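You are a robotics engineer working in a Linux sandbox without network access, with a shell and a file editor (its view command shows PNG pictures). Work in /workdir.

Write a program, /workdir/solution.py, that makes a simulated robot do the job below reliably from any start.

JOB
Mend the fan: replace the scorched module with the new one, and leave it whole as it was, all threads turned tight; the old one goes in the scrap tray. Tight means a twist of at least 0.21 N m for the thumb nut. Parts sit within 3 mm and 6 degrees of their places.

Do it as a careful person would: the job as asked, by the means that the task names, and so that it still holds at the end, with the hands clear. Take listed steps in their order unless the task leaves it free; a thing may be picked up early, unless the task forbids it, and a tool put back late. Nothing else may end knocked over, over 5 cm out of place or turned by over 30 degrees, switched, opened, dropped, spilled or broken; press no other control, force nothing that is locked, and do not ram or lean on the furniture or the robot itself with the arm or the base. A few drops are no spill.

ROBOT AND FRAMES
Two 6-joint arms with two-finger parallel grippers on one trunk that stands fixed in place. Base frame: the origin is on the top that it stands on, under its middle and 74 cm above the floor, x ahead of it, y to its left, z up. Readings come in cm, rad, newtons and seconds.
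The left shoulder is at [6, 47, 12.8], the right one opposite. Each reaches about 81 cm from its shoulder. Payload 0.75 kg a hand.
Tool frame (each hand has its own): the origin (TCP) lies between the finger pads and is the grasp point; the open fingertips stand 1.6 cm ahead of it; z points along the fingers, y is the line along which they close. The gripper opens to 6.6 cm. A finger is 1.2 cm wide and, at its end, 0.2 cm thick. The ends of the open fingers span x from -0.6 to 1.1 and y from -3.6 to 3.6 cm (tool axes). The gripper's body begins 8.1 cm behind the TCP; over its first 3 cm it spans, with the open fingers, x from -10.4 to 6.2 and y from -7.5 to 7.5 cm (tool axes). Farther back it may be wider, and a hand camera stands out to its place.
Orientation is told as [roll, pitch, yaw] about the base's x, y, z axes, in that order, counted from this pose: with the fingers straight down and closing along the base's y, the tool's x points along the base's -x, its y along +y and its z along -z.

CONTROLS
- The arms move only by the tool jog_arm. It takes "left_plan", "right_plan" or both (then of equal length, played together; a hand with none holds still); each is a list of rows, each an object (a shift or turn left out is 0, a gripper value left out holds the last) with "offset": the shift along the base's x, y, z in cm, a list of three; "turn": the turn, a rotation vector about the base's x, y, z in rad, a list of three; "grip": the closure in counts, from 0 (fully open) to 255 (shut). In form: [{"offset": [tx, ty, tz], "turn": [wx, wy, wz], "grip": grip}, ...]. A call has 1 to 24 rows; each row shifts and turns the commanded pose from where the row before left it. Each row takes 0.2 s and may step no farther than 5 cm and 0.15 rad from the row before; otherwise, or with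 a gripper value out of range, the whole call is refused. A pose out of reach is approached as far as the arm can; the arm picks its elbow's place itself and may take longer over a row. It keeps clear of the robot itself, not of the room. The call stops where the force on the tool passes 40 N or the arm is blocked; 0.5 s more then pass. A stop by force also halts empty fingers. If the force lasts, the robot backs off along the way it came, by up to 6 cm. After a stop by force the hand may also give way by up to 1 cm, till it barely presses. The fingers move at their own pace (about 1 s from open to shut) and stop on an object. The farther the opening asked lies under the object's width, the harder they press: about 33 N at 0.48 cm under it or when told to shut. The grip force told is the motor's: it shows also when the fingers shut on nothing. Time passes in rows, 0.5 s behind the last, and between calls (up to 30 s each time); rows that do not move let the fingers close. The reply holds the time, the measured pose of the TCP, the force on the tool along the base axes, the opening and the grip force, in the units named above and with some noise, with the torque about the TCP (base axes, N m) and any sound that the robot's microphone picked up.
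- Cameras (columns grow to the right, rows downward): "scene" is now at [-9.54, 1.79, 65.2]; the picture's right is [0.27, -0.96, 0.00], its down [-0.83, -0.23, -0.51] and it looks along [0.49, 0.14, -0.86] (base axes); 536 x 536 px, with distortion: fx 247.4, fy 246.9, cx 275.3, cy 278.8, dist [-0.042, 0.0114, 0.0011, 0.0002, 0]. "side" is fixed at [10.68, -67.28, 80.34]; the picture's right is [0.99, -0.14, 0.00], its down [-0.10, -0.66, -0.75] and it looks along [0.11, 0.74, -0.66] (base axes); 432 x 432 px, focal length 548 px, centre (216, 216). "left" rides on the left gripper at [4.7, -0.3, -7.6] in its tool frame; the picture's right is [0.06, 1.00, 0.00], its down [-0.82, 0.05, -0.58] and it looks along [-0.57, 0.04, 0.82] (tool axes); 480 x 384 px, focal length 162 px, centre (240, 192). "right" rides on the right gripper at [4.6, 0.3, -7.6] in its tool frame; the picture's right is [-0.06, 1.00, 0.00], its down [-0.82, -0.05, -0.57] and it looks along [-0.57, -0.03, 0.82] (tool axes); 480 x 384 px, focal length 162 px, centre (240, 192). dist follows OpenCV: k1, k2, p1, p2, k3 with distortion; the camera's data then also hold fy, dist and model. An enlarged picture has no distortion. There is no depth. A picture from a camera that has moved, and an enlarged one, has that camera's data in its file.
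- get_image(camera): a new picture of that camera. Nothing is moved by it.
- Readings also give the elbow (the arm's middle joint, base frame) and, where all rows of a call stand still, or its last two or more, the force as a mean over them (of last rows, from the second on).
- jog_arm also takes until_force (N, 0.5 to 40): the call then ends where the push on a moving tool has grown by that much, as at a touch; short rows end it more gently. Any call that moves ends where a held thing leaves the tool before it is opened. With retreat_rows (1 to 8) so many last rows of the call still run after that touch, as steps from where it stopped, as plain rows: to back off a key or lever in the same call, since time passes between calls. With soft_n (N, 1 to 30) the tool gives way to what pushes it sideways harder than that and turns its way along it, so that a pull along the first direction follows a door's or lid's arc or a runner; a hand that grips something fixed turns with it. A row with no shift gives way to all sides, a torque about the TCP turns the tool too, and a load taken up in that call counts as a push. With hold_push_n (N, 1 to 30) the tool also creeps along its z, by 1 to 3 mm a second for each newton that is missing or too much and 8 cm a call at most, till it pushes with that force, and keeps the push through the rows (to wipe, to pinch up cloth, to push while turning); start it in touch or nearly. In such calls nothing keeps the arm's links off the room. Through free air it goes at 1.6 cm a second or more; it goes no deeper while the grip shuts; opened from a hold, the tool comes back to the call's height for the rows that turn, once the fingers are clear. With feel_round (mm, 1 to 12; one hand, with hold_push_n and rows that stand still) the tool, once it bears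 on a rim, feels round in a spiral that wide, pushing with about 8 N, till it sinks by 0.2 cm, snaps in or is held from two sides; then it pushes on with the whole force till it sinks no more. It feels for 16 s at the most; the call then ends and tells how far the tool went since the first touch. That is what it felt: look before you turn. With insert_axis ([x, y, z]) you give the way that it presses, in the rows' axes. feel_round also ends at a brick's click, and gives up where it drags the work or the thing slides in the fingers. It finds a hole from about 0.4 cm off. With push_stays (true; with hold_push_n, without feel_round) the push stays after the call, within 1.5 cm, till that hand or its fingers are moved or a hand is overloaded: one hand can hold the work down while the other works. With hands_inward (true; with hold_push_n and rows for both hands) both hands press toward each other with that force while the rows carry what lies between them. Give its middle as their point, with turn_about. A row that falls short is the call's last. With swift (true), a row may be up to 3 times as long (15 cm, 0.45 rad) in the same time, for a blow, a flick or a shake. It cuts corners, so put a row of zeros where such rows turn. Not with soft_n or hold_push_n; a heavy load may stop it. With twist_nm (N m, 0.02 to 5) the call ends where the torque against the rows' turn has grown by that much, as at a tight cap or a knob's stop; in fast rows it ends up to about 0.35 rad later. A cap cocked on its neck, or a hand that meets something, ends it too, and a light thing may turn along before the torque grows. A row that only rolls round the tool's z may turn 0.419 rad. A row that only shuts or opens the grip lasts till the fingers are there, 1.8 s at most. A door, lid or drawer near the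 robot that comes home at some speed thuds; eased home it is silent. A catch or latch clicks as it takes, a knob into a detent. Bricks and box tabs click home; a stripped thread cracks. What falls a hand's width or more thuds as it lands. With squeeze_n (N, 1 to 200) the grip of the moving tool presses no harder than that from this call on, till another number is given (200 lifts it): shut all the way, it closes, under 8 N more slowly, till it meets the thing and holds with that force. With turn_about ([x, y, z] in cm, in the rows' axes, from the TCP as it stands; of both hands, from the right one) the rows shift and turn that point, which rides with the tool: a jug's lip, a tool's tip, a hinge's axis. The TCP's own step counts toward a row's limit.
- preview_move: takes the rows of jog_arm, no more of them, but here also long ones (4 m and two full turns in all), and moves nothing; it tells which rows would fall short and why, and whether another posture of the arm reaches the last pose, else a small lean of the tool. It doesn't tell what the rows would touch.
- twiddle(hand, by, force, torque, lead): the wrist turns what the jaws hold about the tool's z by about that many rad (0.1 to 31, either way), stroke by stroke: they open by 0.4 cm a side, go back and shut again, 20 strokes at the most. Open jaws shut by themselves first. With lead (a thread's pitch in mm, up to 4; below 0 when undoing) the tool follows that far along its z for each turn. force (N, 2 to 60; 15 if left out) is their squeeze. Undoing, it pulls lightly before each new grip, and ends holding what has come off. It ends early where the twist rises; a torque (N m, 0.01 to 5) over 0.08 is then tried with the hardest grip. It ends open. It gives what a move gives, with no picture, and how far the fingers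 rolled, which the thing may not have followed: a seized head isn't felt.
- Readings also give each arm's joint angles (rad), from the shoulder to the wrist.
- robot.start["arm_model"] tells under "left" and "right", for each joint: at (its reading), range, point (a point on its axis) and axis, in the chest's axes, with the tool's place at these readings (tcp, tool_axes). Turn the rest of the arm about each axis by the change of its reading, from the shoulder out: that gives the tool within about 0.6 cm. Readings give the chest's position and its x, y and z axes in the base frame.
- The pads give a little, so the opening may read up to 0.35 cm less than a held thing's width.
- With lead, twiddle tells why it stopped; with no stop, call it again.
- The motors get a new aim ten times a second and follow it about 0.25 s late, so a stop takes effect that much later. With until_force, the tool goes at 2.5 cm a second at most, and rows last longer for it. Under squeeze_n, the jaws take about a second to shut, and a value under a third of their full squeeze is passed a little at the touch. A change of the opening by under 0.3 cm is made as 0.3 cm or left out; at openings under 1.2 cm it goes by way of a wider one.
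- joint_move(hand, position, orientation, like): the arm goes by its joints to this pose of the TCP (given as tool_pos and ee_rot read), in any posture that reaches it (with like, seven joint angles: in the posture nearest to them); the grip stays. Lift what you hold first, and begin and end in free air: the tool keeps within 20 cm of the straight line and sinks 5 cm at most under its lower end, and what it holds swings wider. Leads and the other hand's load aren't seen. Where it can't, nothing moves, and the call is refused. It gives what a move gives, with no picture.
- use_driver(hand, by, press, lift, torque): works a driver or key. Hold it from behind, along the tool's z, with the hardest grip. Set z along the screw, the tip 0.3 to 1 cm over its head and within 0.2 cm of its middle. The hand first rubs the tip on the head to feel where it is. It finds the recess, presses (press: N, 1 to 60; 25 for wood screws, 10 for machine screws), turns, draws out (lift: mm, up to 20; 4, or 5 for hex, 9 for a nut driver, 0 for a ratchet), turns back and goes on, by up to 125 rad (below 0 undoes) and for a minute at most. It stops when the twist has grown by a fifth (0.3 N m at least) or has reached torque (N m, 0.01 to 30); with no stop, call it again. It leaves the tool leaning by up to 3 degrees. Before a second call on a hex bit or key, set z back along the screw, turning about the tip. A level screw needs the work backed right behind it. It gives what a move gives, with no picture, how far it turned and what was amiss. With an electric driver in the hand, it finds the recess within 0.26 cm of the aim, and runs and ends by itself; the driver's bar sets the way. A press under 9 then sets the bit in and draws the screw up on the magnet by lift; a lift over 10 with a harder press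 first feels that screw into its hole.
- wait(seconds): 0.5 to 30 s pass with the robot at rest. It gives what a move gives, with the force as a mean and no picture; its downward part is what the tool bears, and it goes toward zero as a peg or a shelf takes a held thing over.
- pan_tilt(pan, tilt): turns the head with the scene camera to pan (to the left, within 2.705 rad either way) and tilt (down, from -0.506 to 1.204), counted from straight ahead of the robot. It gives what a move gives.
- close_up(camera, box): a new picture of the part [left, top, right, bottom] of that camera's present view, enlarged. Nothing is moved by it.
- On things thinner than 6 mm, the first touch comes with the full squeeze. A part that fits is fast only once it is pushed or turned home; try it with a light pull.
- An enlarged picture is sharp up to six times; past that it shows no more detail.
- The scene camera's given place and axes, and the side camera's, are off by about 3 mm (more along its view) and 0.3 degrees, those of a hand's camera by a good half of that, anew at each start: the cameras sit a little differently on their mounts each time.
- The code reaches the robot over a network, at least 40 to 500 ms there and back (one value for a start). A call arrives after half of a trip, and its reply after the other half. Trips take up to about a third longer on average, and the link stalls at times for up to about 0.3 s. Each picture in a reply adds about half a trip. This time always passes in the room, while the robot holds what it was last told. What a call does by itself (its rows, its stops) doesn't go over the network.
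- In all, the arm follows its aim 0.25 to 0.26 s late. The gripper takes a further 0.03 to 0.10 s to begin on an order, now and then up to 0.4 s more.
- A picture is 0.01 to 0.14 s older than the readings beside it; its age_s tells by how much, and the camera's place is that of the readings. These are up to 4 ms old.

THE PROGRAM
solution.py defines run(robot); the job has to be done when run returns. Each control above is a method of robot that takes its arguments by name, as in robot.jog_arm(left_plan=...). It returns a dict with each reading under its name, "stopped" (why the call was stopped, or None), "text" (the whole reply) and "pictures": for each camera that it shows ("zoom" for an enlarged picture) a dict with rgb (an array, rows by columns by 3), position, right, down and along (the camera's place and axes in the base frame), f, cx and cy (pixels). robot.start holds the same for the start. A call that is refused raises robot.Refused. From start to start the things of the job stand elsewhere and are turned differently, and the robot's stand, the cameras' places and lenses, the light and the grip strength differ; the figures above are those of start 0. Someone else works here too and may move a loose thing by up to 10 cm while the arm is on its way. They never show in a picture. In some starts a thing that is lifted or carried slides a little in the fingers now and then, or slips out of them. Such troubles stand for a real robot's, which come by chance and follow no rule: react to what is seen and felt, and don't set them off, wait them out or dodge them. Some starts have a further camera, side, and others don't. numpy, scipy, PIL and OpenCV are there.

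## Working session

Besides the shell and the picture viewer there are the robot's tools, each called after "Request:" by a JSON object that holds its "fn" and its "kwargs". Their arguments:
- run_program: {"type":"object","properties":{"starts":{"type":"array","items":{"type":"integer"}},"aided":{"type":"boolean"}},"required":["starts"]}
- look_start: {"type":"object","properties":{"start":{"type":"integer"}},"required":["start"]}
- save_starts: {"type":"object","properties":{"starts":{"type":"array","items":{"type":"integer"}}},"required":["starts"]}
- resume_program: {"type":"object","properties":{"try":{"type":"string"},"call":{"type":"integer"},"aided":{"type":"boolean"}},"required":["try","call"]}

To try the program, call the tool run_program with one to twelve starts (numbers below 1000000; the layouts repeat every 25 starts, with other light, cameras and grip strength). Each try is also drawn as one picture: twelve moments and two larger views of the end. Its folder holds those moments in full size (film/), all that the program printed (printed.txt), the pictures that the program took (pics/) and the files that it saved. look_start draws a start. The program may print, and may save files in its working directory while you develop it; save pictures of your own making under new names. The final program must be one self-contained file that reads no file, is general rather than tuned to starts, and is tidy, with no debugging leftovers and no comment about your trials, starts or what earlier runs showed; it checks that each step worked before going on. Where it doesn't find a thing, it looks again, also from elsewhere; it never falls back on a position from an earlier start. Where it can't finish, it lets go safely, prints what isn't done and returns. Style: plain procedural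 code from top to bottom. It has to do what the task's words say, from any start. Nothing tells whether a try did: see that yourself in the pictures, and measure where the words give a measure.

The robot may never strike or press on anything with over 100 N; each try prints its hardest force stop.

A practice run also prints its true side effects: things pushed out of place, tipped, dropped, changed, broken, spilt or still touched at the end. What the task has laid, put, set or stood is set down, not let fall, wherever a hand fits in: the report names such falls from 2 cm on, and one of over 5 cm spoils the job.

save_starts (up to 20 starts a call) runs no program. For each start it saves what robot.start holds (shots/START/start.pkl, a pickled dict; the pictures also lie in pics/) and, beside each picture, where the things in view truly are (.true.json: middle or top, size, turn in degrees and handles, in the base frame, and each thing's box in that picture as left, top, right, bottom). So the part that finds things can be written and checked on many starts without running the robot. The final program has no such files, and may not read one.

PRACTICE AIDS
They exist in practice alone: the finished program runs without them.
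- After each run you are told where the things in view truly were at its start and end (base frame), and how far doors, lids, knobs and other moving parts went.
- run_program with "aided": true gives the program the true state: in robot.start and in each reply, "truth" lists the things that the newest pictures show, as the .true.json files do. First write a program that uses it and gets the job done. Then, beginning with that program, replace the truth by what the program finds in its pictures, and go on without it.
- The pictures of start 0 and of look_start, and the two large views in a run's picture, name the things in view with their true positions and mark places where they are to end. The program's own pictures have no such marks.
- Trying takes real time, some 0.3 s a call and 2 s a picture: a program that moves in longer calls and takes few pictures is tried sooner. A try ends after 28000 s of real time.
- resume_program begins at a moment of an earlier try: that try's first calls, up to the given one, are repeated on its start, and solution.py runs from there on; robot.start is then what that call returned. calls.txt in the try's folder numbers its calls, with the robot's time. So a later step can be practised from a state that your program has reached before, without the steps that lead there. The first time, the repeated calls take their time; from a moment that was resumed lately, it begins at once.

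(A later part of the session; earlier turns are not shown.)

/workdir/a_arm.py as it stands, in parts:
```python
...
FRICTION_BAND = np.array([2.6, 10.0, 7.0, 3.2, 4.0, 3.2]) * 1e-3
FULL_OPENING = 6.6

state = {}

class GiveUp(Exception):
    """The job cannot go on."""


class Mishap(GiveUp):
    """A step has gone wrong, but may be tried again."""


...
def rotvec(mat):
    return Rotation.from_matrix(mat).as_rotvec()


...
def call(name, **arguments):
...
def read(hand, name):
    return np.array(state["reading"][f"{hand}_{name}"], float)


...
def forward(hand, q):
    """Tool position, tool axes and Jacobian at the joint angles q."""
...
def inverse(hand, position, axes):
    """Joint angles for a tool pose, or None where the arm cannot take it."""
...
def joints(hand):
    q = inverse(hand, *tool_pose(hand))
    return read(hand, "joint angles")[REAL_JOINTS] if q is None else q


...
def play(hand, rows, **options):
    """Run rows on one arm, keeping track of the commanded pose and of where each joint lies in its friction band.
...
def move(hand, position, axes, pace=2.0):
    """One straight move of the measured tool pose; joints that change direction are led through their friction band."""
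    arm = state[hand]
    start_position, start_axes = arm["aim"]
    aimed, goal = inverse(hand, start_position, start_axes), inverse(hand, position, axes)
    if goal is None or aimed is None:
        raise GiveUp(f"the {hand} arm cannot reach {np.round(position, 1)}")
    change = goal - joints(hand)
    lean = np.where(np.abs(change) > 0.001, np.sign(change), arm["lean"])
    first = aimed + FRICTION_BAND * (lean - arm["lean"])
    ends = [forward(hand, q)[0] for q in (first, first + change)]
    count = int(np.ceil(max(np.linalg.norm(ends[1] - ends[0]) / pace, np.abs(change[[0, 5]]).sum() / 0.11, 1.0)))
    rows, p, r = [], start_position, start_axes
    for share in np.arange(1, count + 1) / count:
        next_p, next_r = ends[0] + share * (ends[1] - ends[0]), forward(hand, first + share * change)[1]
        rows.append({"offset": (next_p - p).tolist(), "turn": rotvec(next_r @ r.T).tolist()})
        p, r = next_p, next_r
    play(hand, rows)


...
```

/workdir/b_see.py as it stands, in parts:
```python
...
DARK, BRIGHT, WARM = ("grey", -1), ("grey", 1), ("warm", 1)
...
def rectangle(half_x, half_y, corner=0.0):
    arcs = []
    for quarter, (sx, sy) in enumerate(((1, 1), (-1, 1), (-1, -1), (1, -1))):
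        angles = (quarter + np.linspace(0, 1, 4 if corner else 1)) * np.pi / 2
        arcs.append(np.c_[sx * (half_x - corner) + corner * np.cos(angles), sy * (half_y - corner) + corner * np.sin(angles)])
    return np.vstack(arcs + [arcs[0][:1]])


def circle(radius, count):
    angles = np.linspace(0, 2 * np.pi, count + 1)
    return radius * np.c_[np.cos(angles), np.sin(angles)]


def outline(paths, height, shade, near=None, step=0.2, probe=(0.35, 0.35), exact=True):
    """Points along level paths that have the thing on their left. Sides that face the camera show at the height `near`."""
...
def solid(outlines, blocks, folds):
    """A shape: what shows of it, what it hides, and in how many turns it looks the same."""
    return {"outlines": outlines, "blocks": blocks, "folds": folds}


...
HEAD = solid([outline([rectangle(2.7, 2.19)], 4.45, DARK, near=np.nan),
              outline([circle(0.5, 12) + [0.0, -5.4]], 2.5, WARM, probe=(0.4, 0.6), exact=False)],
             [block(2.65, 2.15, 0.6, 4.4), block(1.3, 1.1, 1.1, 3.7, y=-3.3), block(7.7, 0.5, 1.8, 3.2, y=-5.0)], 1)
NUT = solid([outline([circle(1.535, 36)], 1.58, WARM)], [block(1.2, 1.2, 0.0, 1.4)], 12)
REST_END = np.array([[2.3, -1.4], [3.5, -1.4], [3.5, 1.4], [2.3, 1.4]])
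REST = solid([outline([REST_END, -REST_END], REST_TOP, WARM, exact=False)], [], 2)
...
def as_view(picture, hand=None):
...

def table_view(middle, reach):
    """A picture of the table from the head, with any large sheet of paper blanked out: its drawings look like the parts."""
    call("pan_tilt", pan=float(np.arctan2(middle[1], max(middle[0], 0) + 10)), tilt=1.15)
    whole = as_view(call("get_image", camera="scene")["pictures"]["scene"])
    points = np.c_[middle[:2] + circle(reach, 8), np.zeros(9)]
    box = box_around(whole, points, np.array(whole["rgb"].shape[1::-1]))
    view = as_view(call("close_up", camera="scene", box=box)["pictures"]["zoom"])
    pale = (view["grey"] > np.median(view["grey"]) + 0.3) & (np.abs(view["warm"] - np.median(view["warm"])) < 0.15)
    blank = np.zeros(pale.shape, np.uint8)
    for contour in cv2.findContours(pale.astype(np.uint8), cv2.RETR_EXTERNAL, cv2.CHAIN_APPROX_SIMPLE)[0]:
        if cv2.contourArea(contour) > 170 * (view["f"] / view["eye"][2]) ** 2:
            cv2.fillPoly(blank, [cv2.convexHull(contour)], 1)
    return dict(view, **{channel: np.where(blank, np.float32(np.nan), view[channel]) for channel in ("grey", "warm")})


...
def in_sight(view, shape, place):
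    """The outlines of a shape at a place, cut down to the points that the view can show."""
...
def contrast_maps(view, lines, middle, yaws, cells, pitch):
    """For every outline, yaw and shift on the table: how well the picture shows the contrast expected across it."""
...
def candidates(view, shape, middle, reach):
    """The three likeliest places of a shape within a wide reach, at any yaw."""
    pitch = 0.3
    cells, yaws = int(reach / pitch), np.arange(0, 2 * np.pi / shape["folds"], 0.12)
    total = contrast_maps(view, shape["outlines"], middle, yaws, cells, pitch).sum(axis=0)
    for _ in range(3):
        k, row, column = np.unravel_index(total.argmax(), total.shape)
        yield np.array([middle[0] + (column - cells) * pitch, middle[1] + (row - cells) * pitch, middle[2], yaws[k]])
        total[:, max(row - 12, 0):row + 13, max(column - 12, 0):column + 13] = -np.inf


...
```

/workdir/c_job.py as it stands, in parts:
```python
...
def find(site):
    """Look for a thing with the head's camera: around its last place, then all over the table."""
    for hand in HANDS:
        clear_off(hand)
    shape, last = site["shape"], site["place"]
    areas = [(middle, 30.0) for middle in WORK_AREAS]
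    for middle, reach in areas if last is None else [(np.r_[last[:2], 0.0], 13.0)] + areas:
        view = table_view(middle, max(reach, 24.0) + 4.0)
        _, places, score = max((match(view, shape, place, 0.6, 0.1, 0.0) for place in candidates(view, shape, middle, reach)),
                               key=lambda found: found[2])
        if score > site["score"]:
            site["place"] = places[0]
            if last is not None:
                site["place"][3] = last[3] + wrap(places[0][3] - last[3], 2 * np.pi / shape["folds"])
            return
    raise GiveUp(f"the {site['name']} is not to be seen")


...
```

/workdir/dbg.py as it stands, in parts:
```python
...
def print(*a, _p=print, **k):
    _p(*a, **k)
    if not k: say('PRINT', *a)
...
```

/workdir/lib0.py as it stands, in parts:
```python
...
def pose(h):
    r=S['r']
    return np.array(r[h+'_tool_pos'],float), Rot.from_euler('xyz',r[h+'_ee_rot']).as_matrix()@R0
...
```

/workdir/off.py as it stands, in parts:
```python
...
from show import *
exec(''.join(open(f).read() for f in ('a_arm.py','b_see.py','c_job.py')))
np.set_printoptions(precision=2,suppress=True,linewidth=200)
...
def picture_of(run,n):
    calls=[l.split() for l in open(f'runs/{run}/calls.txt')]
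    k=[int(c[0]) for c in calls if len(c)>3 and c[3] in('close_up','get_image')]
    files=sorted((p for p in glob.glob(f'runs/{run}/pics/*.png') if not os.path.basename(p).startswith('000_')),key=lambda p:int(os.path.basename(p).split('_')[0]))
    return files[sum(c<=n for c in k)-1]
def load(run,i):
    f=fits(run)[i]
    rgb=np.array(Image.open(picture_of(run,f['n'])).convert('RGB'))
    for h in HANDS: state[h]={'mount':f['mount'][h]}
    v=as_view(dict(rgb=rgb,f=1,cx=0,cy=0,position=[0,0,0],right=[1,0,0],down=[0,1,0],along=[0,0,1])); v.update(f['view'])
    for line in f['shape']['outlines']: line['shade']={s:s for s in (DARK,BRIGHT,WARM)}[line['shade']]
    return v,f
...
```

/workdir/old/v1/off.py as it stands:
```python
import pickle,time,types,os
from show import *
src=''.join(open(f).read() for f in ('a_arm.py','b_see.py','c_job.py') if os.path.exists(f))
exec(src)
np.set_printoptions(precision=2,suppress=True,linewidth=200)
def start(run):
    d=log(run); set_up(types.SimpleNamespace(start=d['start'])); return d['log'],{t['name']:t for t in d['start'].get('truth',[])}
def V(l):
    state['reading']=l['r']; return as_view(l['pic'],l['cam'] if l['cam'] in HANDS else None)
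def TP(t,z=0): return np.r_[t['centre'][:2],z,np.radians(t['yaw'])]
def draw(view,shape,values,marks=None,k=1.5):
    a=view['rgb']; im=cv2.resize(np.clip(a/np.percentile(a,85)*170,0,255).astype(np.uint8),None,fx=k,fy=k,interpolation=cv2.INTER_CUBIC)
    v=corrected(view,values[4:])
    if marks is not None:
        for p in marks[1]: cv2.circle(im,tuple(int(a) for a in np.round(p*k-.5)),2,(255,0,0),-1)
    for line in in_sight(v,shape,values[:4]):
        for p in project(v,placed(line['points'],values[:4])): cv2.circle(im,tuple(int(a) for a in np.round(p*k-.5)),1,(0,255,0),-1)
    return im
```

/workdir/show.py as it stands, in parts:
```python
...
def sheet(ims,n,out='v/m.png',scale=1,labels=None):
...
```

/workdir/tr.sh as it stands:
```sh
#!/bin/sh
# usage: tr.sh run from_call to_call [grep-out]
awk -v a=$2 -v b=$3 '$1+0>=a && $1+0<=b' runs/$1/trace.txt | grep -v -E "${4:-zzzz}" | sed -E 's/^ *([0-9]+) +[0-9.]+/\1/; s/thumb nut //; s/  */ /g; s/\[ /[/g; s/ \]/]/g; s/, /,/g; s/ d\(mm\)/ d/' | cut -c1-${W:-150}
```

View /workdir/v/m.png

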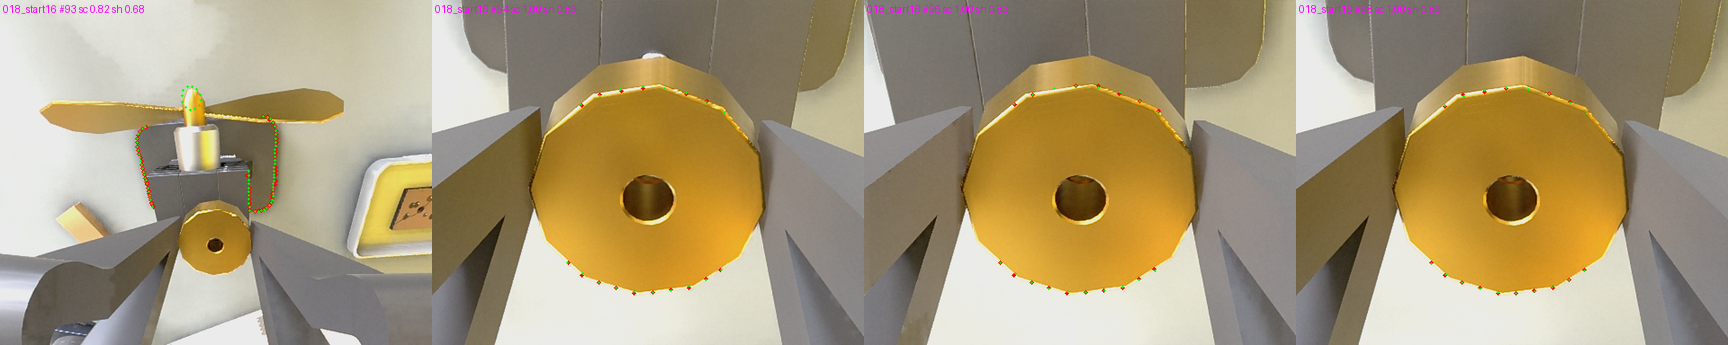

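```bash
cd /workdir && for r in 018_start0 018_start16 018_start7; do echo $r; W=175 ./tr.sh $r 0 100000 | sed -n '/> screw_down/,$p' | tail -16; done
```

```text
018_start0
659 < grasp w 2.96 tcp [32.62 15.94 13.84] F [2.8 -3.4 0.2] Tz -0.05 foot=[32.2,16.0,6.1]/-102.0 nut=[32.2,16.0,12.2]/-24.0
666 < turn_nut False q6 -2.67 seat 11.36 tcp [32.6 15.57 13.68] F [1.5 -0.6 0.6] Tz 0.0
674 fit#62 4 at [32.37 15.72 0.14] d [-3.04 -4.24 -0.09] dyaw -8.1 tilt [-0.06 -0.13] sc 1.00 sh 0.89
681 < grasp w 2.96 tcp [32.26 15.87 13.51] F [7.6 -9.7 0.3] Tz 0.01 foot=[31.9,15.7,6.1]/-110.0 nut=[31.9,15.7,12.1]/32.0
688 < turn_nut False q6 -2.79 seat 11.27 tcp [31.91 15.92 13.38] F [-1. 0.5 2.7] Tz 0.08
695 fit#63 4 at [32.02 15.86 0.16] d [-3.43 1.39 0.26] dyaw -3.4 tilt [-0.1 -0.12] sc 1.00 sh 0.87
702 < grasp w 2.96 tcp [31.79 16.03 13.59] F [1.2 -2.5 0.1] Tz -0.02 foot=[31.4,15.8,6.1]/-114.0 nut=[31.4,15.8,12.0]/85.0
706 STOP jog_arm stopped in row 4 (left hand): the torque grew by the amount asked; the commanded pose is now the measured one
706 < turn_nut True q6 2.39 seat 11.26 tcp [31.84 16.01 13.56] F [-0.2 1.6 0.5] Tz -0.15
713 fit#64 4 at [31.85 15.85 0.22] d [-1.76 -0.09 0.53] dyaw -0.2 tilt [0.12 0.1] sc 0.93 sh 0.86
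720 < grasp w 2.96 tcp [31.86 15.89 13.52] F [-2.8 2.8 1.] Tz 0.02 foot=[31.5,15.9,6.1]/-114.0 nut=[31.5,15.9,12.0]/69.0
726 < turn_nut False q6 -0.33 seat 11.25 tcp [32.01 15.8 13.07] F [-3.9 3.8 3.1] Tz 0.32
735 fit#65 4 at [31.73 15.67 -0.16] d [-1.13 -1.79 -3.78] dyaw 0.3 tilt [-0.6 0.08] sc 0.29 sh 0.23
737 fit#66 4 at [34.61 19.04 0.06] d [27.6 31.9 -1.53] dyaw 26.9 tilt [-0.32 0.17] sc 0.98 sh 0.83
737 PRINT Not done: the left arm cannot reach [34.6 19. 16.4]
740 END foot=[34.2,19.0,6.1]/-87.0 head=[32.4,18.9,9.0]/-86.0 nut=[34.2,19.0,12.0]/81.0 new=[34.2,19.0,6.5]/-177.0 sco=[13.4,28.8,0.7]/-56.0
018_start16
1243 < grasp w 2.96 tcp [10.28 21.74 13.69] F [1.1 0.3 -0.5] Tz 0.0 foot=[11.5,22.3,6.1]/-173.0 nut=[11.5,22.3,12.0]/3.0
1246 STOP jog_arm stopped in row 4 (left hand): the torque grew by the amount asked; the commanded pose is now the measured one
1246 < turn_nut True q6 2.26 seat 11.26 tcp [10.38 21.37 13.7] F [0.6 0.9 0.5] Tz -0.17
1256 fit#140 4 at [10.44 21.39 0.18] d [1.7 -4.41 0.4] dyaw -2.7 tilt [0.21 0.1] sc 0.96 sh 0.76
1263 < grasp w 2.96 tcp [10.34 21.45 13.46] F [-2. 7.4 0.6] Tz -0.01 foot=[11.5,21.8,6.1]/-175.0 nut=[11.5,21.8,12.0]/-16.0
1267 STOP jog_arm stopped in row 19 (left hand): the torque grew by the amount asked; the commanded pose is now the measured one
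1267 < turn_nut True q6 -0.17 seat 11.26 tcp [10.41 21.03 13.23] F [-0.6 0.6 1.6] Tz -0.1
1268 < screw_down foot=[11.6,21.5,6.1]/-175.0 head=[11.4,23.2,9.0]/-176.0 nut=[11.6,21.5,12.0]/-27.0 new=[11.6,21.5,6.5]/95.0 sco=[33.0,25.4,0.7]/-71.0
1268 > shift_fan thumb nut
1277 fit#141 4 at [10.4 21.07 0.17] d [-0.33 -3.17 -0.11] dyaw 0.7 tilt [0.32 0.01] sc 0.98 sh 0.77
1284 < grasp w 2.92 tcp [10.43 21.2 13.52] F [1.9 -7.2 0.3] Tz 0.04 foot=[11.6,21.5,6.1]/-175.0 nut=[11.6,21.5,12.0]/-27.0
1287 < lift side [-0.3 0.6] tcp [10.4 21.26 14.23] F [0.1 -2.6 -13.3] Tz 0.01
1296 < lower left 0.57 side [0.54 -1.39] tcp [9.74 23.07 13.5] F [-1.1 2.9 9.5] Tz -0.03
1297 < shift_fan foot=[11.0,23.4,6.1]/-165.0 head=[10.6,25.1,9.0]/-166.0 nut=[11.0,23.4,12.0]/-18.0 new=[11.0,23.4,6.5]/104.0 sco=[33.0,25.4,0.7]/-71.0
1302 fit#142 4 at [9.68 22.91 0.17] d [-0.07 -3.03 -0.08] dyaw -1.4 tilt [-0.1 -0.09] sc 0.92 sh 0.77
1304 END foot=[11.0,23.4,6.1]/-165.0 head=[10.6,25.1,9.0]/-166.0 nut=[11.0,23.4,12.0]/-18.0 new=[11.0,23.4,6.5]/104.0 sco=[33.0,25.4,0.7]/-71.0
018_start7
939 < grasp w 2.96 tcp [23.57 6.42 13.41] F [3. -7.3 9.8] Tz -0.01 foot=[23.7,6.4,6.1]/-165.0 nut=[23.7,6.4,12.0]/-14.0
941 STOP jog_arm stopped in row 3 (left hand): the torque grew by the amount asked; the commanded pose is now the measured one
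941 < turn_nut True q6 2.56 seat 11.27 tcp [23.6 6.42 13.41] F [-0.7 3.4 2.4] Tz -0.22
947 fit#79 4 at [23.53 6.21 0.16] d [-0.27 -0.47 0.67] dyaw -0.1 tilt [0.06 0.07] sc 0.86 sh 0.71
952 < grasp w 2.96 tcp [23.57 6.19 13.58] F [1. -4.1 -0.5] Tz 0.03 foot=[23.7,6.4,6.1]/-165.0 nut=[23.7,6.4,12.0]/-20.0
956 STOP jog_arm stopped in row 19 (left hand): the torque grew by the amount asked; the commanded pose is now the measured one
956 < turn_nut True q6 -0.11 seat 11.26 tcp [23.79 5.96 13.51] F [-1. 3.1 -1.4] Tz -0.09
957 < screw_down foot=[23.9,6.2,6.1]/-170.0 head=[23.6,8.0,9.0]/-171.0 nut=[23.9,6.2,12.0]/-36.0 new=[23.9,6.3,6.5]/-81.0 sco=[26.8,35.9,0.7]/132.0
957 > shift_fan thumb nut
966 fit#80 4 at [23.76 5.97 0.09] d [2.23 -2.34 -0.75] dyaw -5.4 tilt [0.09 -0.12] sc 0.83 sh 0.72
973 < grasp w 2.92 tcp [23.74 6. 13.29] F [5.8 -14. 1.2] Tz -0.02 foot=[23.8,6.2,6.1]/-170.0 nut=[23.8,6.2,12.0]/-36.0
979 < lift side [-1.2 1.3] tcp [23.62 6.13 14.] F [4. -10.7 -9.3] Tz -0.04
984 < lower left 1.38 side [0.23 0.79] tcp [22.76 8.25 14.23] F [-2.6 4.9 -7.7] Tz 0.03
985 < shift_fan foot=[22.9,8.5,6.1]/-164.0 head=[22.4,10.3,9.0]/-165.0 nut=[22.9,8.5,12.0]/-30.0 new=[22.9,8.6,6.5]/-75.0 sco=[26.8,35.9,0.7]/132.0
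992 fit#81 4 at [22.83 8.42 0.05] d [0.93 2.45 -0.36] dyaw 5.1 tilt [0.35 0.07] sc 0.93 sh 0.76
994 END foot=[22.9,8.5,6.1]/-164.0 head=[22.4,10.3,9.0]/-165.0 nut=[22.9,8.5,12.0]/-30.0 new=[22.9,8.6,6.5]/-75.0 sco=[26.8,35.9,0.7]/132.0
```

```bash
cd /workdir && python - <<'E'
import re
for r in ('018_start16','018_start7'):
    L=open(f'runs/{r}/trace.txt').read().split('\n')
    n=[int(l.split()[0]) for l in L if 'turn_nut True' in l]
    M=open(f'runs/{r}/moves.txt').read().split('\n')
    print(r,n)
    for l in M:
        if l and any(k-4<=int(l.split()[0])<=k+1 for k in n): print(re.sub(' +',' ',l)[:150])
E
```

```text
018_start16 [1246, 1267]
1242 2322.4 jog_arm 1 d [-0.07 -0.22 0.7 ] p [10.3 21.77 13.67] q6 2.62 F [ 0.9 -1.8 -4.2] Tz -0.02 w 4.51
1243 2323.8 jog_arm 1 d [0 0 0] p [10.28 21.74 13.69] q6 2.62 F [ 1.1 0.3 -0.5] Tz 0.0 w 2.96
1244 2325.0 jog_arm 1 d [ 0. 0. -0.54] p [10.32 21.53 13.72] q6 2.62 F [ 0.5 -1.6 3.9] Tz -0.07 w 2.96
1245 2326.1 jog_arm 1 d [ 0. 0. -0.35] p [10.34 21.5 13.72] q6 2.618 F [-0.6 1.2 13.8] Tz -0.05 w 2.96
1246 2328.4 jog_arm 24 d [0 0 0] p [10.38 21.37 13.7 ] q6 2.262 F [0.6 0.9 0.5] Tz -0.17 w 2.96
1247 2329.8 jog_arm 1 d [0 0 0] p [10.38 21.37 13.7 ] q6 2.286 F [0. 0.3 0.5] Tz 0.0 w 4.55
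1263 2349.0 jog_arm 1 d [0 0 0] p [10.34 21.45 13.46] q6 0.204 F [-2. 7.4 0.6] Tz -0.01 w 2.96
1264 2350.1 jog_arm 1 d [ 0. 0. -0.6] p [10.34 21.42 13.46] q6 0.202 F [-0.5 6.9 15.6] Tz -0.08 w 2.96
1265 2351.2 jog_arm 1 d [ 0. 0. -0.28] p [10.38 21.16 13.42] q6 0.199 F [-1.3 7. 19.6] Tz -0.15 w 2.92
1266 2352.4 jog_arm 1 d [ 0. 0. -0.1] p [10.39 21.1 13.42] q6 0.197 F [-0.7 5. 20.8] Tz -0.13 w 2.92
1267 2359.7 jog_arm 24 d [0 0 0] p [10.41 21.03 13.23] q6 -0.173 F [-0.6 0.6 1.6] Tz -0.1 w 2.92
1268 2361.0 jog_arm 1 d [0 0 0] p [10.41 21.03 13.23] q6 -0.166 F [ 0.2 -0.3 -0.7] Tz -0.03 w 4.55
018_start7 [941, 956]
937 1152.0 jog_arm 1 d [-0.16 0.38 -0.53] p [23.66 6.16 13.51] q6 2.669 F [ 0.3 -0.3 2.8] Tz 0.03 w 4.25
938 1153.0 jog_arm 1 d [-0.17 0.24 -0.05] p [23.57 6.36 13.45] q6 2.669 F [ 1.3 -1.5 2.3] Tz -0.04 w 4.25
939 1154.2 jog_arm 1 d [0 0 0] p [23.57 6.42 13.41] q6 2.669 F [ 3. -7.3 9.8] Tz -0.01 w 2.96
940 1155.1 jog_arm 1 d [ 0. 0. -0.1] p [23.57 6.42 13.41] q6 2.669 F [ 1.7 -4.4 10.8] Tz 0.01 w 2.96
941 1156.4 jog_arm 24 d [0 0 0] p [23.6 6.42 13.41] q6 2.562 F [-0.7 3.4 2.4] Tz -0.22 w 2.96
942 1157.6 jog_arm 1 d [0 0 0] p [23.58 6.41 13.41] q6 2.576 F [-1.5 4.2 -0.4] Tz -0.06 w 4.56
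952 1168.5 jog_arm 1 d [0 0 0] p [23.57 6.19 13.58] q6 0.298 F [ 1. -4.1 -0.5] Tz 0.03 w 2.96
953 1169.4 jog_arm 1 d [ 0. 0. -0.6] p [23.63 6.11 13.58] q6 0.3 F [ 3.3 -10. 3.2] Tz 0.03 w 2.96
954 1170.3 jog_arm 1 d [ 0. 0. -0.6] p [23.65 6.06 13.57] q6 0.298 F [ 2.5 -5.9 8.6] Tz 0.06 w 2.96
955 1171.3 jog_arm 1 d [ 0. 0. -0.58] p [23.64 6.04 13.56] q6 0.297 F [ 0.7 -3.5 12.7] Tz -0.02 w 2.96
956 1179.8 jog_arm 24 d [0 0 0] p [23.79 5.96 13.51] q6 -0.113 F [-1. 3.1 -1.4] Tz -0.09 w 2.92
957 1180.9 jog_arm 1 d [0 0 0] p [23.77 5.95 13.51] q6 -0.108 F [ 0.2 2.4 -1.1] Tz -0.02 w 4.52
```

```bash
cd /workdir && W=150 ./tr.sh 018_start4 0 100000 | tail -22; sed -E 's/ +/ /g' runs/018_start4/moves.txt | tail -42 | cut -c1-120 | grep -v close_up; ls shots | head -30 | tr '\n' ' '; ls shots/0 shots/0/pics
```

```text
37 fit#2 4 at [32.97 -0.13 -0.17] d [-1.3 -0.23 0.2] dyaw 0.1 tilt [0.08 -0.28] sc 1.00 sh 0.99
47 fit#3 4 at [33.07 -0.21 -0.13] d [1. -0.86 0.39] dyaw -0.2 tilt [0.12 0.02] sc 0.94 sh 0.86
52 fit#4 4 at [33.07 -0.09 -0.2] d [0.05 1.26 -0.74] dyaw 0.0 tilt [0.03 0.01] sc 0.95 sh 0.97
52 < calibrate wrist [0.89 -0.59 0.25] mount [-0.3 0.42 1.74] [-0.03 0.13 -0.]
52 > shift_fan thumb nut
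55 fit#5 4 at [33.02 -0.13 -0.22] d [-0.49 -0.44 -0.21] dyaw -0.0 tilt [0.04 0.02] sc 0.95 sh 0.97
59 fit#6 4 at [33.02 -0.15 -0.19] d [-0.04 -0.24 0.31] dyaw -0.0 tilt [0.07 -0.04] sc 1.00 sh 0.96
66 < grasp w 2.96 tcp [32.98 -0.37 13.14] F [-7.4 -12.3 -0.6] Tz 0.0 foot=[32.8,-0.1,6.1]/-140.0 nut=[32.8,-0.1,12.0]/-140.0
71 < lift side [0.2 -0.4] tcp [33. -0.41 13.89] F [7.9 15.1 -7.9] Tz -0.01
72 STOP jog_arm stopped in row 3 (right hand): the force on the tool passed its limit at 40 N (the readings are from after the stop); the commanded po
72 PRINT Not done: stopped in row 3 (right hand): the force on the tool passed its limit at 40 N (the readings are from after the stop); the commanded
74 STOP jog_arm stopped in row 3 (right hand): the force on the tool passed its limit at 40 N (the readings are from after the stop); the commanded po
74 PRINT line 189,in move
 play(hand,rows)
 ~~~~^^^^^^^^^^^^
 File "solution.py",line 1084,in play
 r = _play(hand,rows,**o); ok = not r
 File "solution.py",line 159,in play
 raise Mishap(reply["stopped"])
<run_path>.Mishap: stopped in row 3 (right hand): the force on the tool passed its limit at 40 N (the readings are from after the stop); the commanded

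74 END foot=[32.4,-1.0,9.2]/-141.0 head=[31.3,0.4,12.1]/-141.0 nut=[32.4,-0.8,15.1]/-141.0 new=[32.2,-13.6,1.7]/-92.0 sco=[32.4,-1.0,9.6]/-141.0
27 31.7 jog_arm 1 d [-0.09 -0.09 1.17] p [33.32 -0.18 17.99] q6 0.344 F [ 3. 6.5 -3.7] Tz 0.01 w 6.59
28 32.5 jog_arm 1 d [ 0.07 0.38 -1.15] p [33.35 0.02 18.33] q6 0.344 F [ -7.8 -12.7 -6.3] Tz -0.01 w 6.59
30 38.4 jog_arm 24 d [-0.43 -0.26 -0.14] p [33.09 -0.17 18.36] q6 -2.272 F [-4.6 -9.2 -4.1] Tz -0.02 w 6.59
31 39.4 jog_arm 2 d [ 0.23 0.15 -1.63] p [33.15 0.07 16. ] q6 -2.276 F [ 8.2 14.7 3.8] Tz -0.06 w 6.59
32 40.2 jog_arm 1 d [-0.15 -0.33 0.72] p [33.08 -0.18 15.9 ] q6 -2.278 F [ 3.2 6. -2.7] Tz 0.0 w 6.59
33 41.0 jog_arm 1 d [0.03 0.41 1.26] p [33.2 0.13 17.22] q6 -2.276 F [ 1.7 3.2 -3.6] Tz 0.03 w 6.59
34 42.0 jog_arm 1 d [-0.13 -0.59 -0.93] p [32.89 -0.31 16.7 ] q6 -2.272 F [ 3. 7.7 -0.5] Tz -0.01 w 6.59
35 42.9 jog_arm 1 d [ 0.46 0.39 -0.63] p [33.27 -0.09 17.27] q6 -2.285 F [ -7.8 -15.3 -6. ] Tz -0.03 w 6.59
36 43.7 jog_arm 1 d [-0.46 0.13 -0.96] p [33.11 -0.13 16.46] q6 -2.269 F [1.6 3.9 3.2] Tz -0.03 w 6.59
38 44.9 jog_arm 1 d [-0. -0.01 1.45] p [33.02 -0.09 17.49] q6 -2.269 F [ -9.6 -13.3 -6. ] Tz -0.01 w 6.59
39 50.4 jog_arm 24 d [ 0.04 -0.09 0.36] p [33.21 -0.02 17.11] q6 0.342 F [ 9.9 16.8 5.4] Tz 0.05 w 6.59
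40 53.0 jog_arm 10 d [-0.02 -0.02 0.15] p [33.22 -0.06 17. ] q6 1.433 F [ 5.9 10.3 1.1] Tz 0.02 w 6.59
41 53.8 jog_arm 1 d [-0.41 -0.09 0.42] p [32.96 -0.07 17.25] q6 1.438 F [11.5 20.7 5.6] Tz 0.03 w 6.59
42 54.6 jog_arm 1 d [ 0.02 -0.04 -0.5 ] p [32.88 -0.12 16.81] q6 1.44 F [11.2 19.3 4.3] Tz -0.03 w 6.59
43 55.5 jog_arm 1 d [ 0.21 0.08 -0.73] p [32.89 -0.1 17.28] q6 1.435 F [ -8.8 -15.4 -5.2] Tz -0.01 w 6.59
44 56.3 jog_arm 1 d [ 0.01 -0.19 -0.94] p [32.85 -0.17 16.87] q6 1.44 F [1.1 1.1 2.7] Tz 0.04 w 6.59
45 57.1 jog_arm 1 d [ 0.05 -0.07 0.54] p [32.88 -0.22 16.08] q6 1.431 F [ 7.9 15.4 4.9] Tz -0.03 w 6.59
46 58.0 jog_arm 1 d [0.19 0.02 1.08] p [33.07 -0.22 16.44] q6 1.442 F [ 1.1 2.4 -4.6] Tz 0.01 w 6.59
48 59.4 jog_arm 1 d [ 0.03 0.05 -0.03] p [33.06 -0.29 17.95] q6 1.44 F [ -8.5 -14.6 -6.1] Tz -0.03 w 6.59
49 63.0 jog_arm 15 d [-0.11 0.12 0.04] p [32.95 -0.2 17.98] q6 -0.131 F [ -9.8 -16.7 -6. ] Tz 0.03 w 6.59
50 64.1 jog_arm 2 d [ 0.13 -0.08 -0.5 ] p [33.2 -0.19 16.16] q6 -0.141 F [12.2 21.1 5.2] Tz 0.03 w 6.59
51 65.0 jog_arm 1 d [-0.25 0.02 0.62] p [33.09 -0.2 16.73] q6 -0.133 F [10.5 17.8 4. ] Tz 0.0 w 6.59
53 66.7 jog_arm 1 d [0 0 0] p [33.14 -0.22 16.81] q6 -0.126 F [11. 20.2 4. ] Tz 0.0 w 4.4
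54 67.7 jog_arm 2 d [-0.06 0.16 -0.65] p [33.11 -0.14 16.12] q6 -0.009 F [12.1 21.5 5.5] Tz -0.02 w 4.4
56 69.3 jog_arm 3 d [ 0.1 0.09 -2.98] p [33.03 -0.05 13.15] q6 0.005 F [11.2 18.9 3.4] Tz 0.01 w 4.4
57 70.1 jog_arm 1 d [ 0.05 -0.29 -0.03] p [32.94 -0.21 13.14] q6 0.005 F [ 6.6 11. -0.3] Tz -0.03 w 4.4
58 70.9 jog_arm 1 d [ 0.16 0.22 -0. ] p [32.99 -0.12 13.15] q6 0.005 F [ 8.5 14.7 1.8] Tz -0.02 w 4.4
60 72.2 jog_arm 1 d [0.06 0.03 0.43] p [33.04 -0.12 13.18] q6 -0.003 F [ 1.2 3.5 -4.2] Tz -0.02 w 4.4
61 73.0 jog_arm 1 d [ 0. 0.01 -0.94] p [33.12 -0.06 13.16] q6 0.005 F [ 6.6 10.6 2.4] Tz -0.01 w 4.4
62 73.8 jog_arm 1 d [-0.37 -0.26 0.66] p [32.99 -0.25 13.22] q6 0.003 F [12. 17.8 1. ] Tz 0.0 w 4.4
63 74.6 jog_arm 1 d [ 0.11 0.24 -0.05] p [32.99 -0.19 13.25] q6 0.0 F [ 6.8 13.1 1.4] Tz -0.05 w 4.4
64 75.4 jog_arm 1 d [ 0.15 0.1 -0.5 ] p [32.93 -0.03 13.35] q6 0.005 F [-4.2 -7. -3.9] Tz 0.01 w 4.4
65 76.2 jog_arm 1 d [ 0.08 -0.39 -0.61] p [32.93 -0.21 13.51] q6 0.003 F [1.5 4.3 2.8] Tz -0.01 w 4.4
66 78.1 jog_arm 1 d [0 0 0] p [32.98 -0.37 13.14] q6 -0.005 F [ -7.4 -12.3 -0.6] Tz 0.0 w 2.96
67 79.0 jog_arm 1 d [0.03 0.05 0.75] p [32.94 -0.44 13.31] q6 -0.005 F [-10.8 -18.4 -5.1] Tz -0.03 w 2.96
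68 79.8 jog_arm 1 d [-0.03 -0.05 1.07] p [33.01 -0.3 13.14] q6 -0.005 F [13. 23.4 0.1] Tz -0.02 w 2.96
69 80.6 jog_arm 1 d [-0.12 -0.23 0.39] p [32.98 -0.4 13.14] q6 -0.007 F [13.4 24.1 0.4] Tz 0.01 w 2.96
70 81.4 jog_arm 1 d [0.09 0.19 0.83] p [33.02 -0.45 13.47] q6 -0.003 F [ 2.8 7.4 -11.9] Tz 0.08 w 2.96
71 82.3 jog_arm 1 d [-0.13 0.09 0.4 ] p [33. -0.41 13.89] q6 -0.003 F [ 7.9 15.1 -7.9] Tz -0.01 w 2.96
72 83.3 jog_arm 3 d [-1.71 -2.43 -0.54] p [32.6 -0.95 13.08] q6 -0.003 F [ -9.4 -17. -6.9] Tz 0.0 w 2.96
73 85.1 jog_arm 6 d [0.01 0.02 4.35] p [32.68 -0.72 16.91] q6 -0.005 F [-10.9 -18.2 -12.3] Tz -0.04 w 2.94
74 86.2 jog_arm 6 d [-1.38 -2.42 12.49] p [32.6 -0.97 16.19] q6 -0.005 F [ -9.1 -16. -12.4] Tz 0.0 w 2.94
0 1 10 11 12 13 14 15 16 17 18 19 2 20 21 22 23 24 3 4 5 6 7 8 9 shots/0:
pics
start.pkl

shots/0/pics:
000_left.json
000_left.png
000_left.true.json
000_right.json
000_right.png
000_right.true.json
000_scene.json
000_scene.png
000_scene.true.json
000_side.json
000_side.png
000_side.true.json
```

```bash
cd /workdir && python - <<'E'
import json,glob,numpy as np
for s in range(25):
    T={}
    for f in glob.glob(f'shots/{s}/pics/*.true.json'):
        d=json.load(open(f))
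        for t in (d if isinstance(d,list) else d.get('things',[])): T[t['name']]=t
    out=[]
    for n in ('stove fan foot','new module','scrap tray'):
        k=[x for x in T if n in x][0]
        c=np.array(T[k].get('centre') or T[k].get('top'))[:2]
        out.append(f"({c[0]:5.1f},{c[1]:5.1f}) L{np.linalg.norm(c-[6,47]):3.0f} R{np.linalg.norm(c-[6,-47]):3.0f}")
    print(s,' | '.join(out))
print(list(T))
E
```

```text
0 ( 30.6, 17.6) L 38 R 69 | ( 13.4,  6.2) L 41 R 54 | ( 13.3, 28.8) L 20 R 76
1 ( 16.2, 19.7) L 29 R 67 | (  7.0,  5.5) L 42 R 53 | ( 26.2, 32.9) L 25 R 82
2 ( 22.1, 18.0) L 33 R 67 | ( 10.0,  7.8) L 39 R 55 | ( 28.2, 35.2) L 25 R 85
3 ( 10.1, 20.5) L 27 R 68 | (  5.9,  7.3) L 40 R 54 | ( 23.2, 34.3) L 21 R 83
4 ( 32.8,  0.0) L 54 R 54 | ( 32.2,-13.6) L 66 R 42 | ( 28.5, 23.5) L 33 R 74
5 ( 18.0,  7.6) L 41 R 56 | (  5.6,  8.8) L 38 R 56 | ( 11.7, 27.8) L 20 R 75
6 ( 28.4, 11.3) L 42 R 62 | ( 14.3, 11.0) L 37 R 59 | ( 29.9, 35.4) L 27 R 86
7 ( 22.8,  7.6) L 43 R 57 | (  9.3, 12.3) L 35 R 59 | ( 26.3, 35.7) L 23 R 85
8 ( 22.6, 15.4) L 36 R 65 | (  5.6, 10.9) L 36 R 58 | ( 36.4, 27.6) L 36 R 81
9 ( 25.6,  9.6) L 42 R 60 | (  7.6, 11.1) L 36 R 58 | ( 20.3, 28.9) L 23 R 77
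10 ( 23.8, 13.4) L 38 R 63 | (  1.1, 11.6) L 36 R 59 | ( 10.9, 23.4) L 24 R 71
11 ( 10.9, 28.7) L 19 R 76 | (  1.2, 17.2) L 30 R 64 | ( 29.6, 17.4) L 38 R 69
12 ( 27.7, 14.7) L 39 R 65 | ( 10.2,  6.2) L 41 R 53 | ( 12.1, 28.2) L 20 R 75
13 ( 28.3, 15.4) L 39 R 66 | ( 11.2,  7.4) L 40 R 55 | ( 15.4, 27.3) L 22 R 75
14 ( 19.8, 16.3) L 34 R 65 | (  7.2,  6.9) L 40 R 54 | ( 25.1, 35.0) L 23 R 84
15 ( 23.4,  9.4) L 41 R 59 | (  8.9,  4.3) L 43 R 51 | ( 23.1, 33.1) L 22 R 82
16 ( 11.0, 24.0) L 24 R 71 | (  0.0, 13.7) L 34 R 61 | ( 33.7, 25.9) L 35 R 78
17 ( 23.1,  8.9) L 42 R 58 | (  6.0, 12.2) L 35 R 59 | ( 25.3, 36.8) L 22 R 86
18 ( 25.1,  9.1) L 42 R 59 | (  9.9,  9.2) L 38 R 56 | ( 18.4, 23.9) L 26 R 72
19 ( 22.5,  3.8) L 46 R 53 | (  9.8,  7.3) L 40 R 54 | ( 13.0, 30.3) L 18 R 78
20 ( 23.3, 12.7) L 38 R 62 | (  4.8,  7.8) L 39 R 55 | ( 20.7, 32.3) L 21 R 81
21 ( 24.6,  9.7) L 42 R 60 | (  8.1,  9.4) L 38 R 56 | ( 18.2, 29.5) L 21 R 77
22 ( 13.5, 16.0) L 32 R 63 | ( 14.9,  0.4) L 47 R 48 | ( 24.4, 39.4) L 20 R 88
23 ( 15.6, 20.1) L 29 R 68 | ( 11.1,  8.3) L 39 R 56 | ( 30.0, 36.8) L 26 R 87
24 ( 22.2,  2.1) L 48 R 52 | ( 10.0,  7.0) L 40 R 54 | ( 27.7, 25.9) L 30 R 76
['stove fan foot', 'new module', 'stove fan head', 'thumb nut', 'scorched module', 'scrap', 'stove fan leaflet', 'scrap tray', 'green swivel arm', 'module rest', 'blue swivel arm']
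```

```bash
cd /workdir && python - <<'E'
import pickle,numpy as np
np.set_printoptions(precision=2,suppress=True,linewidth=200)
J=[j for r in ('018_start0','018_start4','018_start7','018_start16') for j in pickle.load(open(f'runs/{r}/joints.pkl','rb'))]
q=np.array([j['q'] for j in J]);F=np.array([np.hypot(*j['F'][:2]) for j in J])
print(q.min(0),q.max(0))
for a in np.arange(-1.4,2.6,0.2):
    m=(q[:,2]>=a)&(q[:,2]<a+.2)
    if m.any(): print(f'{a:.1f}',m.sum(),np.percentile(F[m],[50,90,100]), 'lever',np.mean([np.hypot(*j['J'][:2,0]) for j,k in zip(J,m) if k]).round(1))
s=pickle.load(open('shots/4/start.pkl','rb'))
print(np.array(s['arm_model']['right']['point']),s['arm_model']['right']['at'],s['arm_model']['right']['range'])
E
```

```text
[-0.45 -0.56  0.47 -0.08  0.72 -2.88] [1.9  0.8  2.59 0.08 1.97 2.77]
0.4 21 [16.83 21.21 24.47] lever 54.1
0.6 28 [15.87 24.46 27.57] lever 53.7
0.8 7 [12.61 16.47 19.43] lever 43.6
1.0 6 [10.65 11.69 11.79] lever 39.0
1.2 51 [ 7.67 13.74 16.25] lever 43.8
1.4 780 [ 4.95 12.35 17.76] lever 42.3
1.6 593 [ 4.56  9.79 12.92] lever 37.0
1.8 22 [ 1.42  8.16 10.62] lever 33.4
2.0 247 [ 2.12  8.12 10.61] lever 27.1
2.2 607 [ 1.84  7.54 12.78] lever 24.9
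2.4 116 [ 1.62  7.33 16.14] lever 23.6
[[  6.   -47.    -4.8 ]
 [  6.   -47.     0.  ]
 [  6.   -47.     0.  ]
 [ 13.22 -38.12  28.37]
 [ 25.7  -22.77  31.28]
 [ 31.94 -15.09  32.74]
 [ 31.83 -15.21  22.27]] [0.8882, 0.18745, 0.0, 1.23691, 0.00087, 1.73294, 0.88279] [[-3.05433, 3.05433], [-1.81514, 1.22173], [0.0, 0.0], [0.03491, 3.10669], [-3.05433, 3.05433], [-1.8326, 2.19911], [-3.05433, 3.05433]]
```

```bash
cd /workdir && python - <<'E'
import json,glob
T={}
for f in glob.glob('shots/0/pics/*.true.json'):
    d=json.load(open(f))
    for t in (d if isinstance(d,list) else d.get('things',[])): T[t['name']]=t
for n in T:
    if any(k in n for k in('module','fan f','fan h','nut','scrap')): print({k:v for k,v in T[n].items() if k!='box'})
from off import *
r='018_start16'
ims=[np.array(Image.open(picture_of(r,n)).convert('RGB')) for n in (287,348,383,420)]
sheet(ims,4,labels=['287','348','383','420'],scale=.9)
E
```

```text
{'name': 'stove fan foot', 'centre': [30.6, 17.6, 6.1], 'size': [12.4, 8.4, 12.2], 'yaw': -104.0, 'tilt': 0, 'foot_top_z': [0.0, 12.2]}
{'name': 'new module', 'centre': [13.4, 6.2, 1.7], 'size': [4.4, 4.4, 0.6], 'yaw': -118.0, 'tilt': 0, 'foot_top_z': [1.4, 2.0]}
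{'name': 'stove fan head', 'centre': [28.9, 18.0, 9.0], 'size': [15.2, 7.9, 4.5], 'yaw': -104.0, 'tilt': 0, 'foot_top_z': [6.8, 11.3]}
{'name': 'thumb nut', 'centre': [30.6, 17.6, 12.0], 'size': [3.0, 3.0, 1.6], 'yaw': -104.0, 'tilt': 0, 'foot_top_z': [11.2, 12.8]}
{'name': 'scrap', 'top': [13.3, 28.8, 0.4], 'size': [12.4, 9.4], 'yaw': -146.0}
{'name': 'scrap tray', 'centre': [13.3, 28.8, 1.1], 'size': [13.0, 10.0, 2.2], 'yaw': -146.0, 'tilt': 0, 'foot_top_z': [0.0, 2.2]}
```

View /workdir/v/m.png

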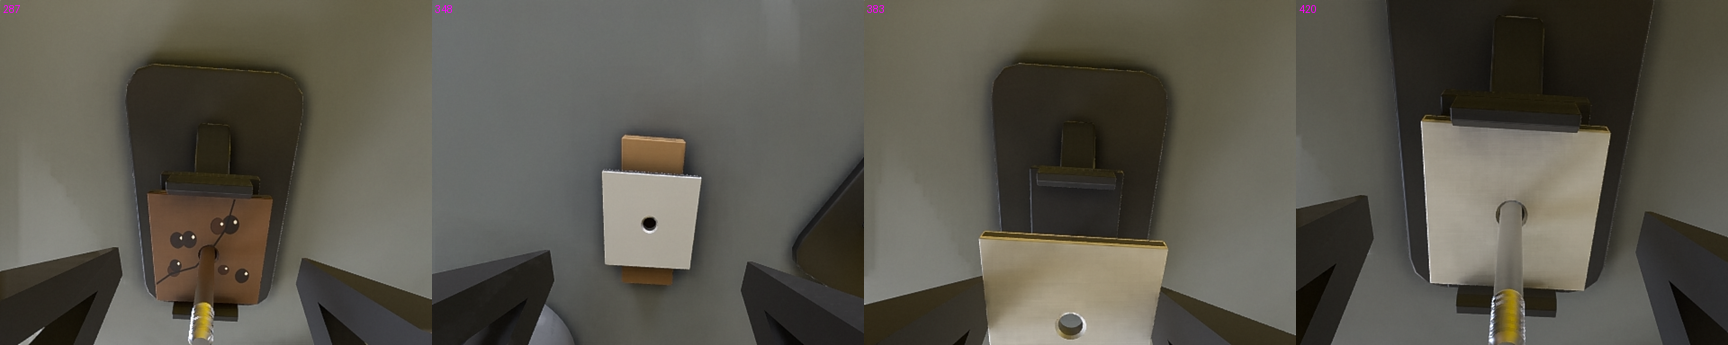

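```bash
cd /workdir && cat exp2.py | head -40; cat runs/019_start0/printed.txt | head -30; python - <<'E'
import pickle,numpy as np
np.set_printoptions(precision=1,suppress=True,linewidth=200)
for r in ('018_start0','018_start7','018_start16'):
    J=pickle.load(open(f'runs/{r}/joints.pkl','rb'))
    X=[];Y=[]
    for a,b in zip(J,J[1:]):
        if a['ok'] and b['ok'] and a['hand']==b['hand'] and b['rows']<=2 and a['aim'] is not None and b['aim'] is not None:
            t=lambda j:j['J'].T@np.r_[j['F'],100*j['T']]
            X.append((b['aim']-b['q'])-(a['aim']-a['q']));Y.append(t(b)-t(a))
    X=np.array(X);Y=np.array(Y)
    print(r,len(X),[(round((X[:,i]@Y[:,i])/(X[:,i]@X[:,i])),round(np.corrcoef(X[:,i],Y[:,i])[0,1],2)) for i in range(6)])
E
```

```text
import pickle
def run(robot):
    set_up(robot); h='left'; L=[]
    move(h,np.array([25.,20,24]),spin(-0.9)@FINGERS_DOWN,3)
    def go(tag,rows,**o):
        play(h,rows,**o); L.append((tag,joints(h),inverse(h,*state[h]['aim']),read(h,'tool_pos'),state[h]['aim'][0],read(h,'contact_force'),state['reading']['t']))
    for i in range(6): go('zero',[{}])
    for i in range(8): go('tiny',[{'offset':[0.001,0,0]}])
    for i in range(4): call('wait',seconds=2); go('wait',[{'grip':0}])
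    for i in range(22): go('x',[{'offset':[0.1,0,0]}])
    for i in range(22): go('z',[{'offset':[0,0,-0.1]}])
    for i in range(16): go('z3',[{'offset':[0,0,-0.1]},{},{}])
    for i in range(12): go('z6',[{'offset':[0,0,-0.02]}]*5)
    pickle.dump(L,open('log.pkl','wb'))
018_start0 543 [(-3851, np.float64(-0.38)), (-6026, np.float64(-0.45)), (-23503, np.float64(-0.8)), (-1886, np.float64(-0.42)), (2525, np.float64(0.11)), (-173, np.float64(-0.19))]
018_start7 771 [(-2908, np.float64(-0.26)), (-3901, np.float64(-0.29)), (-27121, np.float64(-0.8)), (-1783, np.float64(-0.42)), (2696, np.float64(0.1)), (-157, np.float64(-0.18))]
018_start16 630 [(-3070, np.float64(-0.43)), (-5633, np.float64(-0.54)), (-24342, np.float64(-0.87)), (-1488, np.float64(-0.35)), (-2008, np.float64(-0.1)), (-151, np.float64(-0.16))]
```

```bash
cd /workdir && cp c_job.py old/c_job_018.py && cp b_see.py old/b_see_018.py && cp a_arm.py old/a_arm_018.py && python - <<'E'
import re
a=open('a_arm.py').read()
a=a.replace('''class GiveUp(Exception):
    """The job cannot go on."""


class Mishap(GiveUp):
    """A step has gone wrong, but may be tried again."""
''','''class Mishap(Exception):
    """A step has gone wrong."""
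''')
a=a.replace("raise GiveUp(","raise Mishap(")
a=a.replace("FULL_OPENING = 6.6\n","JOINT_STIFFNESS = 25000.0\nFULL_OPENING = 6.6\n")
a=a.replace('''    count = int(np.ceil(max(np.linalg.norm(ends[1] - ends[0]) / pace, np.abs(change[[0, 5]]).sum() / 0.11, 1.0)))
''','''    elbow_pace = 0.06 * max(min(goal[2], aimed[2]), 0.4) ** 2
    count = int(max(np.linalg.norm(ends[1] - ends[0]) / pace, np.abs(change[[0, 5]]).sum() / 0.11, abs(change[2]) / elbow_pace)) + 1
''')
a=a.replace('''    """One straight move of the measured tool pose; joints that change direction are led through their friction band."""
''','''    """One straight move of the measured tool pose.

    Joints that change direction are led through their friction band. A stretched arm goes slowly, as its friction reads as force.
    """
''')
a+='''

def press(hand, force):
    """Bear down harder by so many newtons, commanding the joints just as that load bends them, so that no side force arises."""
    position, axes = state[hand]["aim"]
    aimed = inverse(hand, position, axes)
    if aimed is None:
        raise Mishap(f"the {hand} arm is at the end of its reach")
    next_position, next_axes, _ = forward(hand, aimed - force * forward(hand, aimed)[2][2] / JOINT_STIFFNESS)
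    play(hand, [{"offset": (next_position - position).tolist(), "turn": rotvec(next_axes @ axes.T).tolist()}])
'''
open('a_arm.py','w').write(a)

b=open('b_see.py').read()
b=b.replace('''REST_END =''','''LOOSE_HEAD = solid([outline([rectangle(2.7, 2.19)], 4.45, DARK, near=0.3), HEAD["outlines"][1]], HEAD["blocks"], 1)
LOOSE_NUT = solid([outline([circle(1.535, 36)], 1.58, WARM, near=0.1),
                   outline([circle(0.3, 8)], 1.58, DARK, probe=(0.3, 0.6), exact=False)], NUT["blocks"], 12)
REST_END =''')
b=b.replace('''def table_view(middle, reach):
    """A picture of the table from the head, with any large sheet of paper blanked out: its drawings look like the parts."""
''','''def table_view(middle, reach):
    """A picture of a part of the table from the head."""
''')
b=b.replace('''    view = as_view(call("close_up", camera="scene", box=box)["pictures"]["zoom"])
    pale''','''    return without_paper(as_view(call("close_up", camera="scene", box=box)["pictures"]["zoom"]))


def without_paper(view):
    """A view with any large sheet of paper blanked out: its drawings look like the parts."""
    pale''')
b=b.replace('''    """The three likeliest places of a shape within a wide reach, at any yaw."""
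    pitch = 0.3
    cells, yaws = int(reach / pitch), np.arange(0, 2 * np.pi / shape["folds"], 0.12)
    total = contrast_maps(view, shape["outlines"], middle, yaws, cells, pitch).sum(axis=0)
''','''    """The three likeliest places of a shape within a wide reach, at any yaw."""
    pitch = 0.3
    cells, yaws = int(reach / pitch), np.arange(0, 2 * np.pi / shape["folds"], 0.12)
    total = np.zeros((len(yaws), 2 * cells + 1, 2 * cells + 1))
    for some in np.array_split(np.arange(len(yaws)), len(yaws) // 4):
        lines = in_sight(view, shape, np.r_[middle[:3], yaws[some].mean()]) or shape["outlines"]
        total[some] = contrast_maps(view, lines, middle, yaws[some], cells, pitch).mean(axis=0)
''')
open('b_see.py','w').write(b)
E
ls runs/018_start16/pics | head -12 | tr '\n' ' '; cat runs/018_start16/pics/$(ls runs/018_start16/pics | grep zoom.json | head -1); ls *.py
```

```text
000_left.json 000_left.png 000_right.json 000_right.png 000_scene.json 000_scene.png 000_side.json 000_side.png 002_scene.json 002_scene.png 003_zoom.json 003_zoom.png {"position": [-10.92, 3.1, 64.5], "right": [0.5201, -0.8541, 0.0], "down": [-0.78, -0.475, -0.4073], "along": [0.3479, 0.2119, -0.9133], "f": 563.7, "cx": 249.8, "cy": 245.3, "age_s": 0.044}a_arm.py
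b_see.py
c_job.py
dbg.py
exp.py
exp2.py
kin0.py
lib0.py
lib1.py
mont.py
off.py
plot.py
refit.py
show.py
solution.py
summ.py
t1.py
t10.py
t2.py
t3.py
t4.py
t5.py
t6.py
t7.py
t8.py
t9.py
tile.py
vis0.py
```

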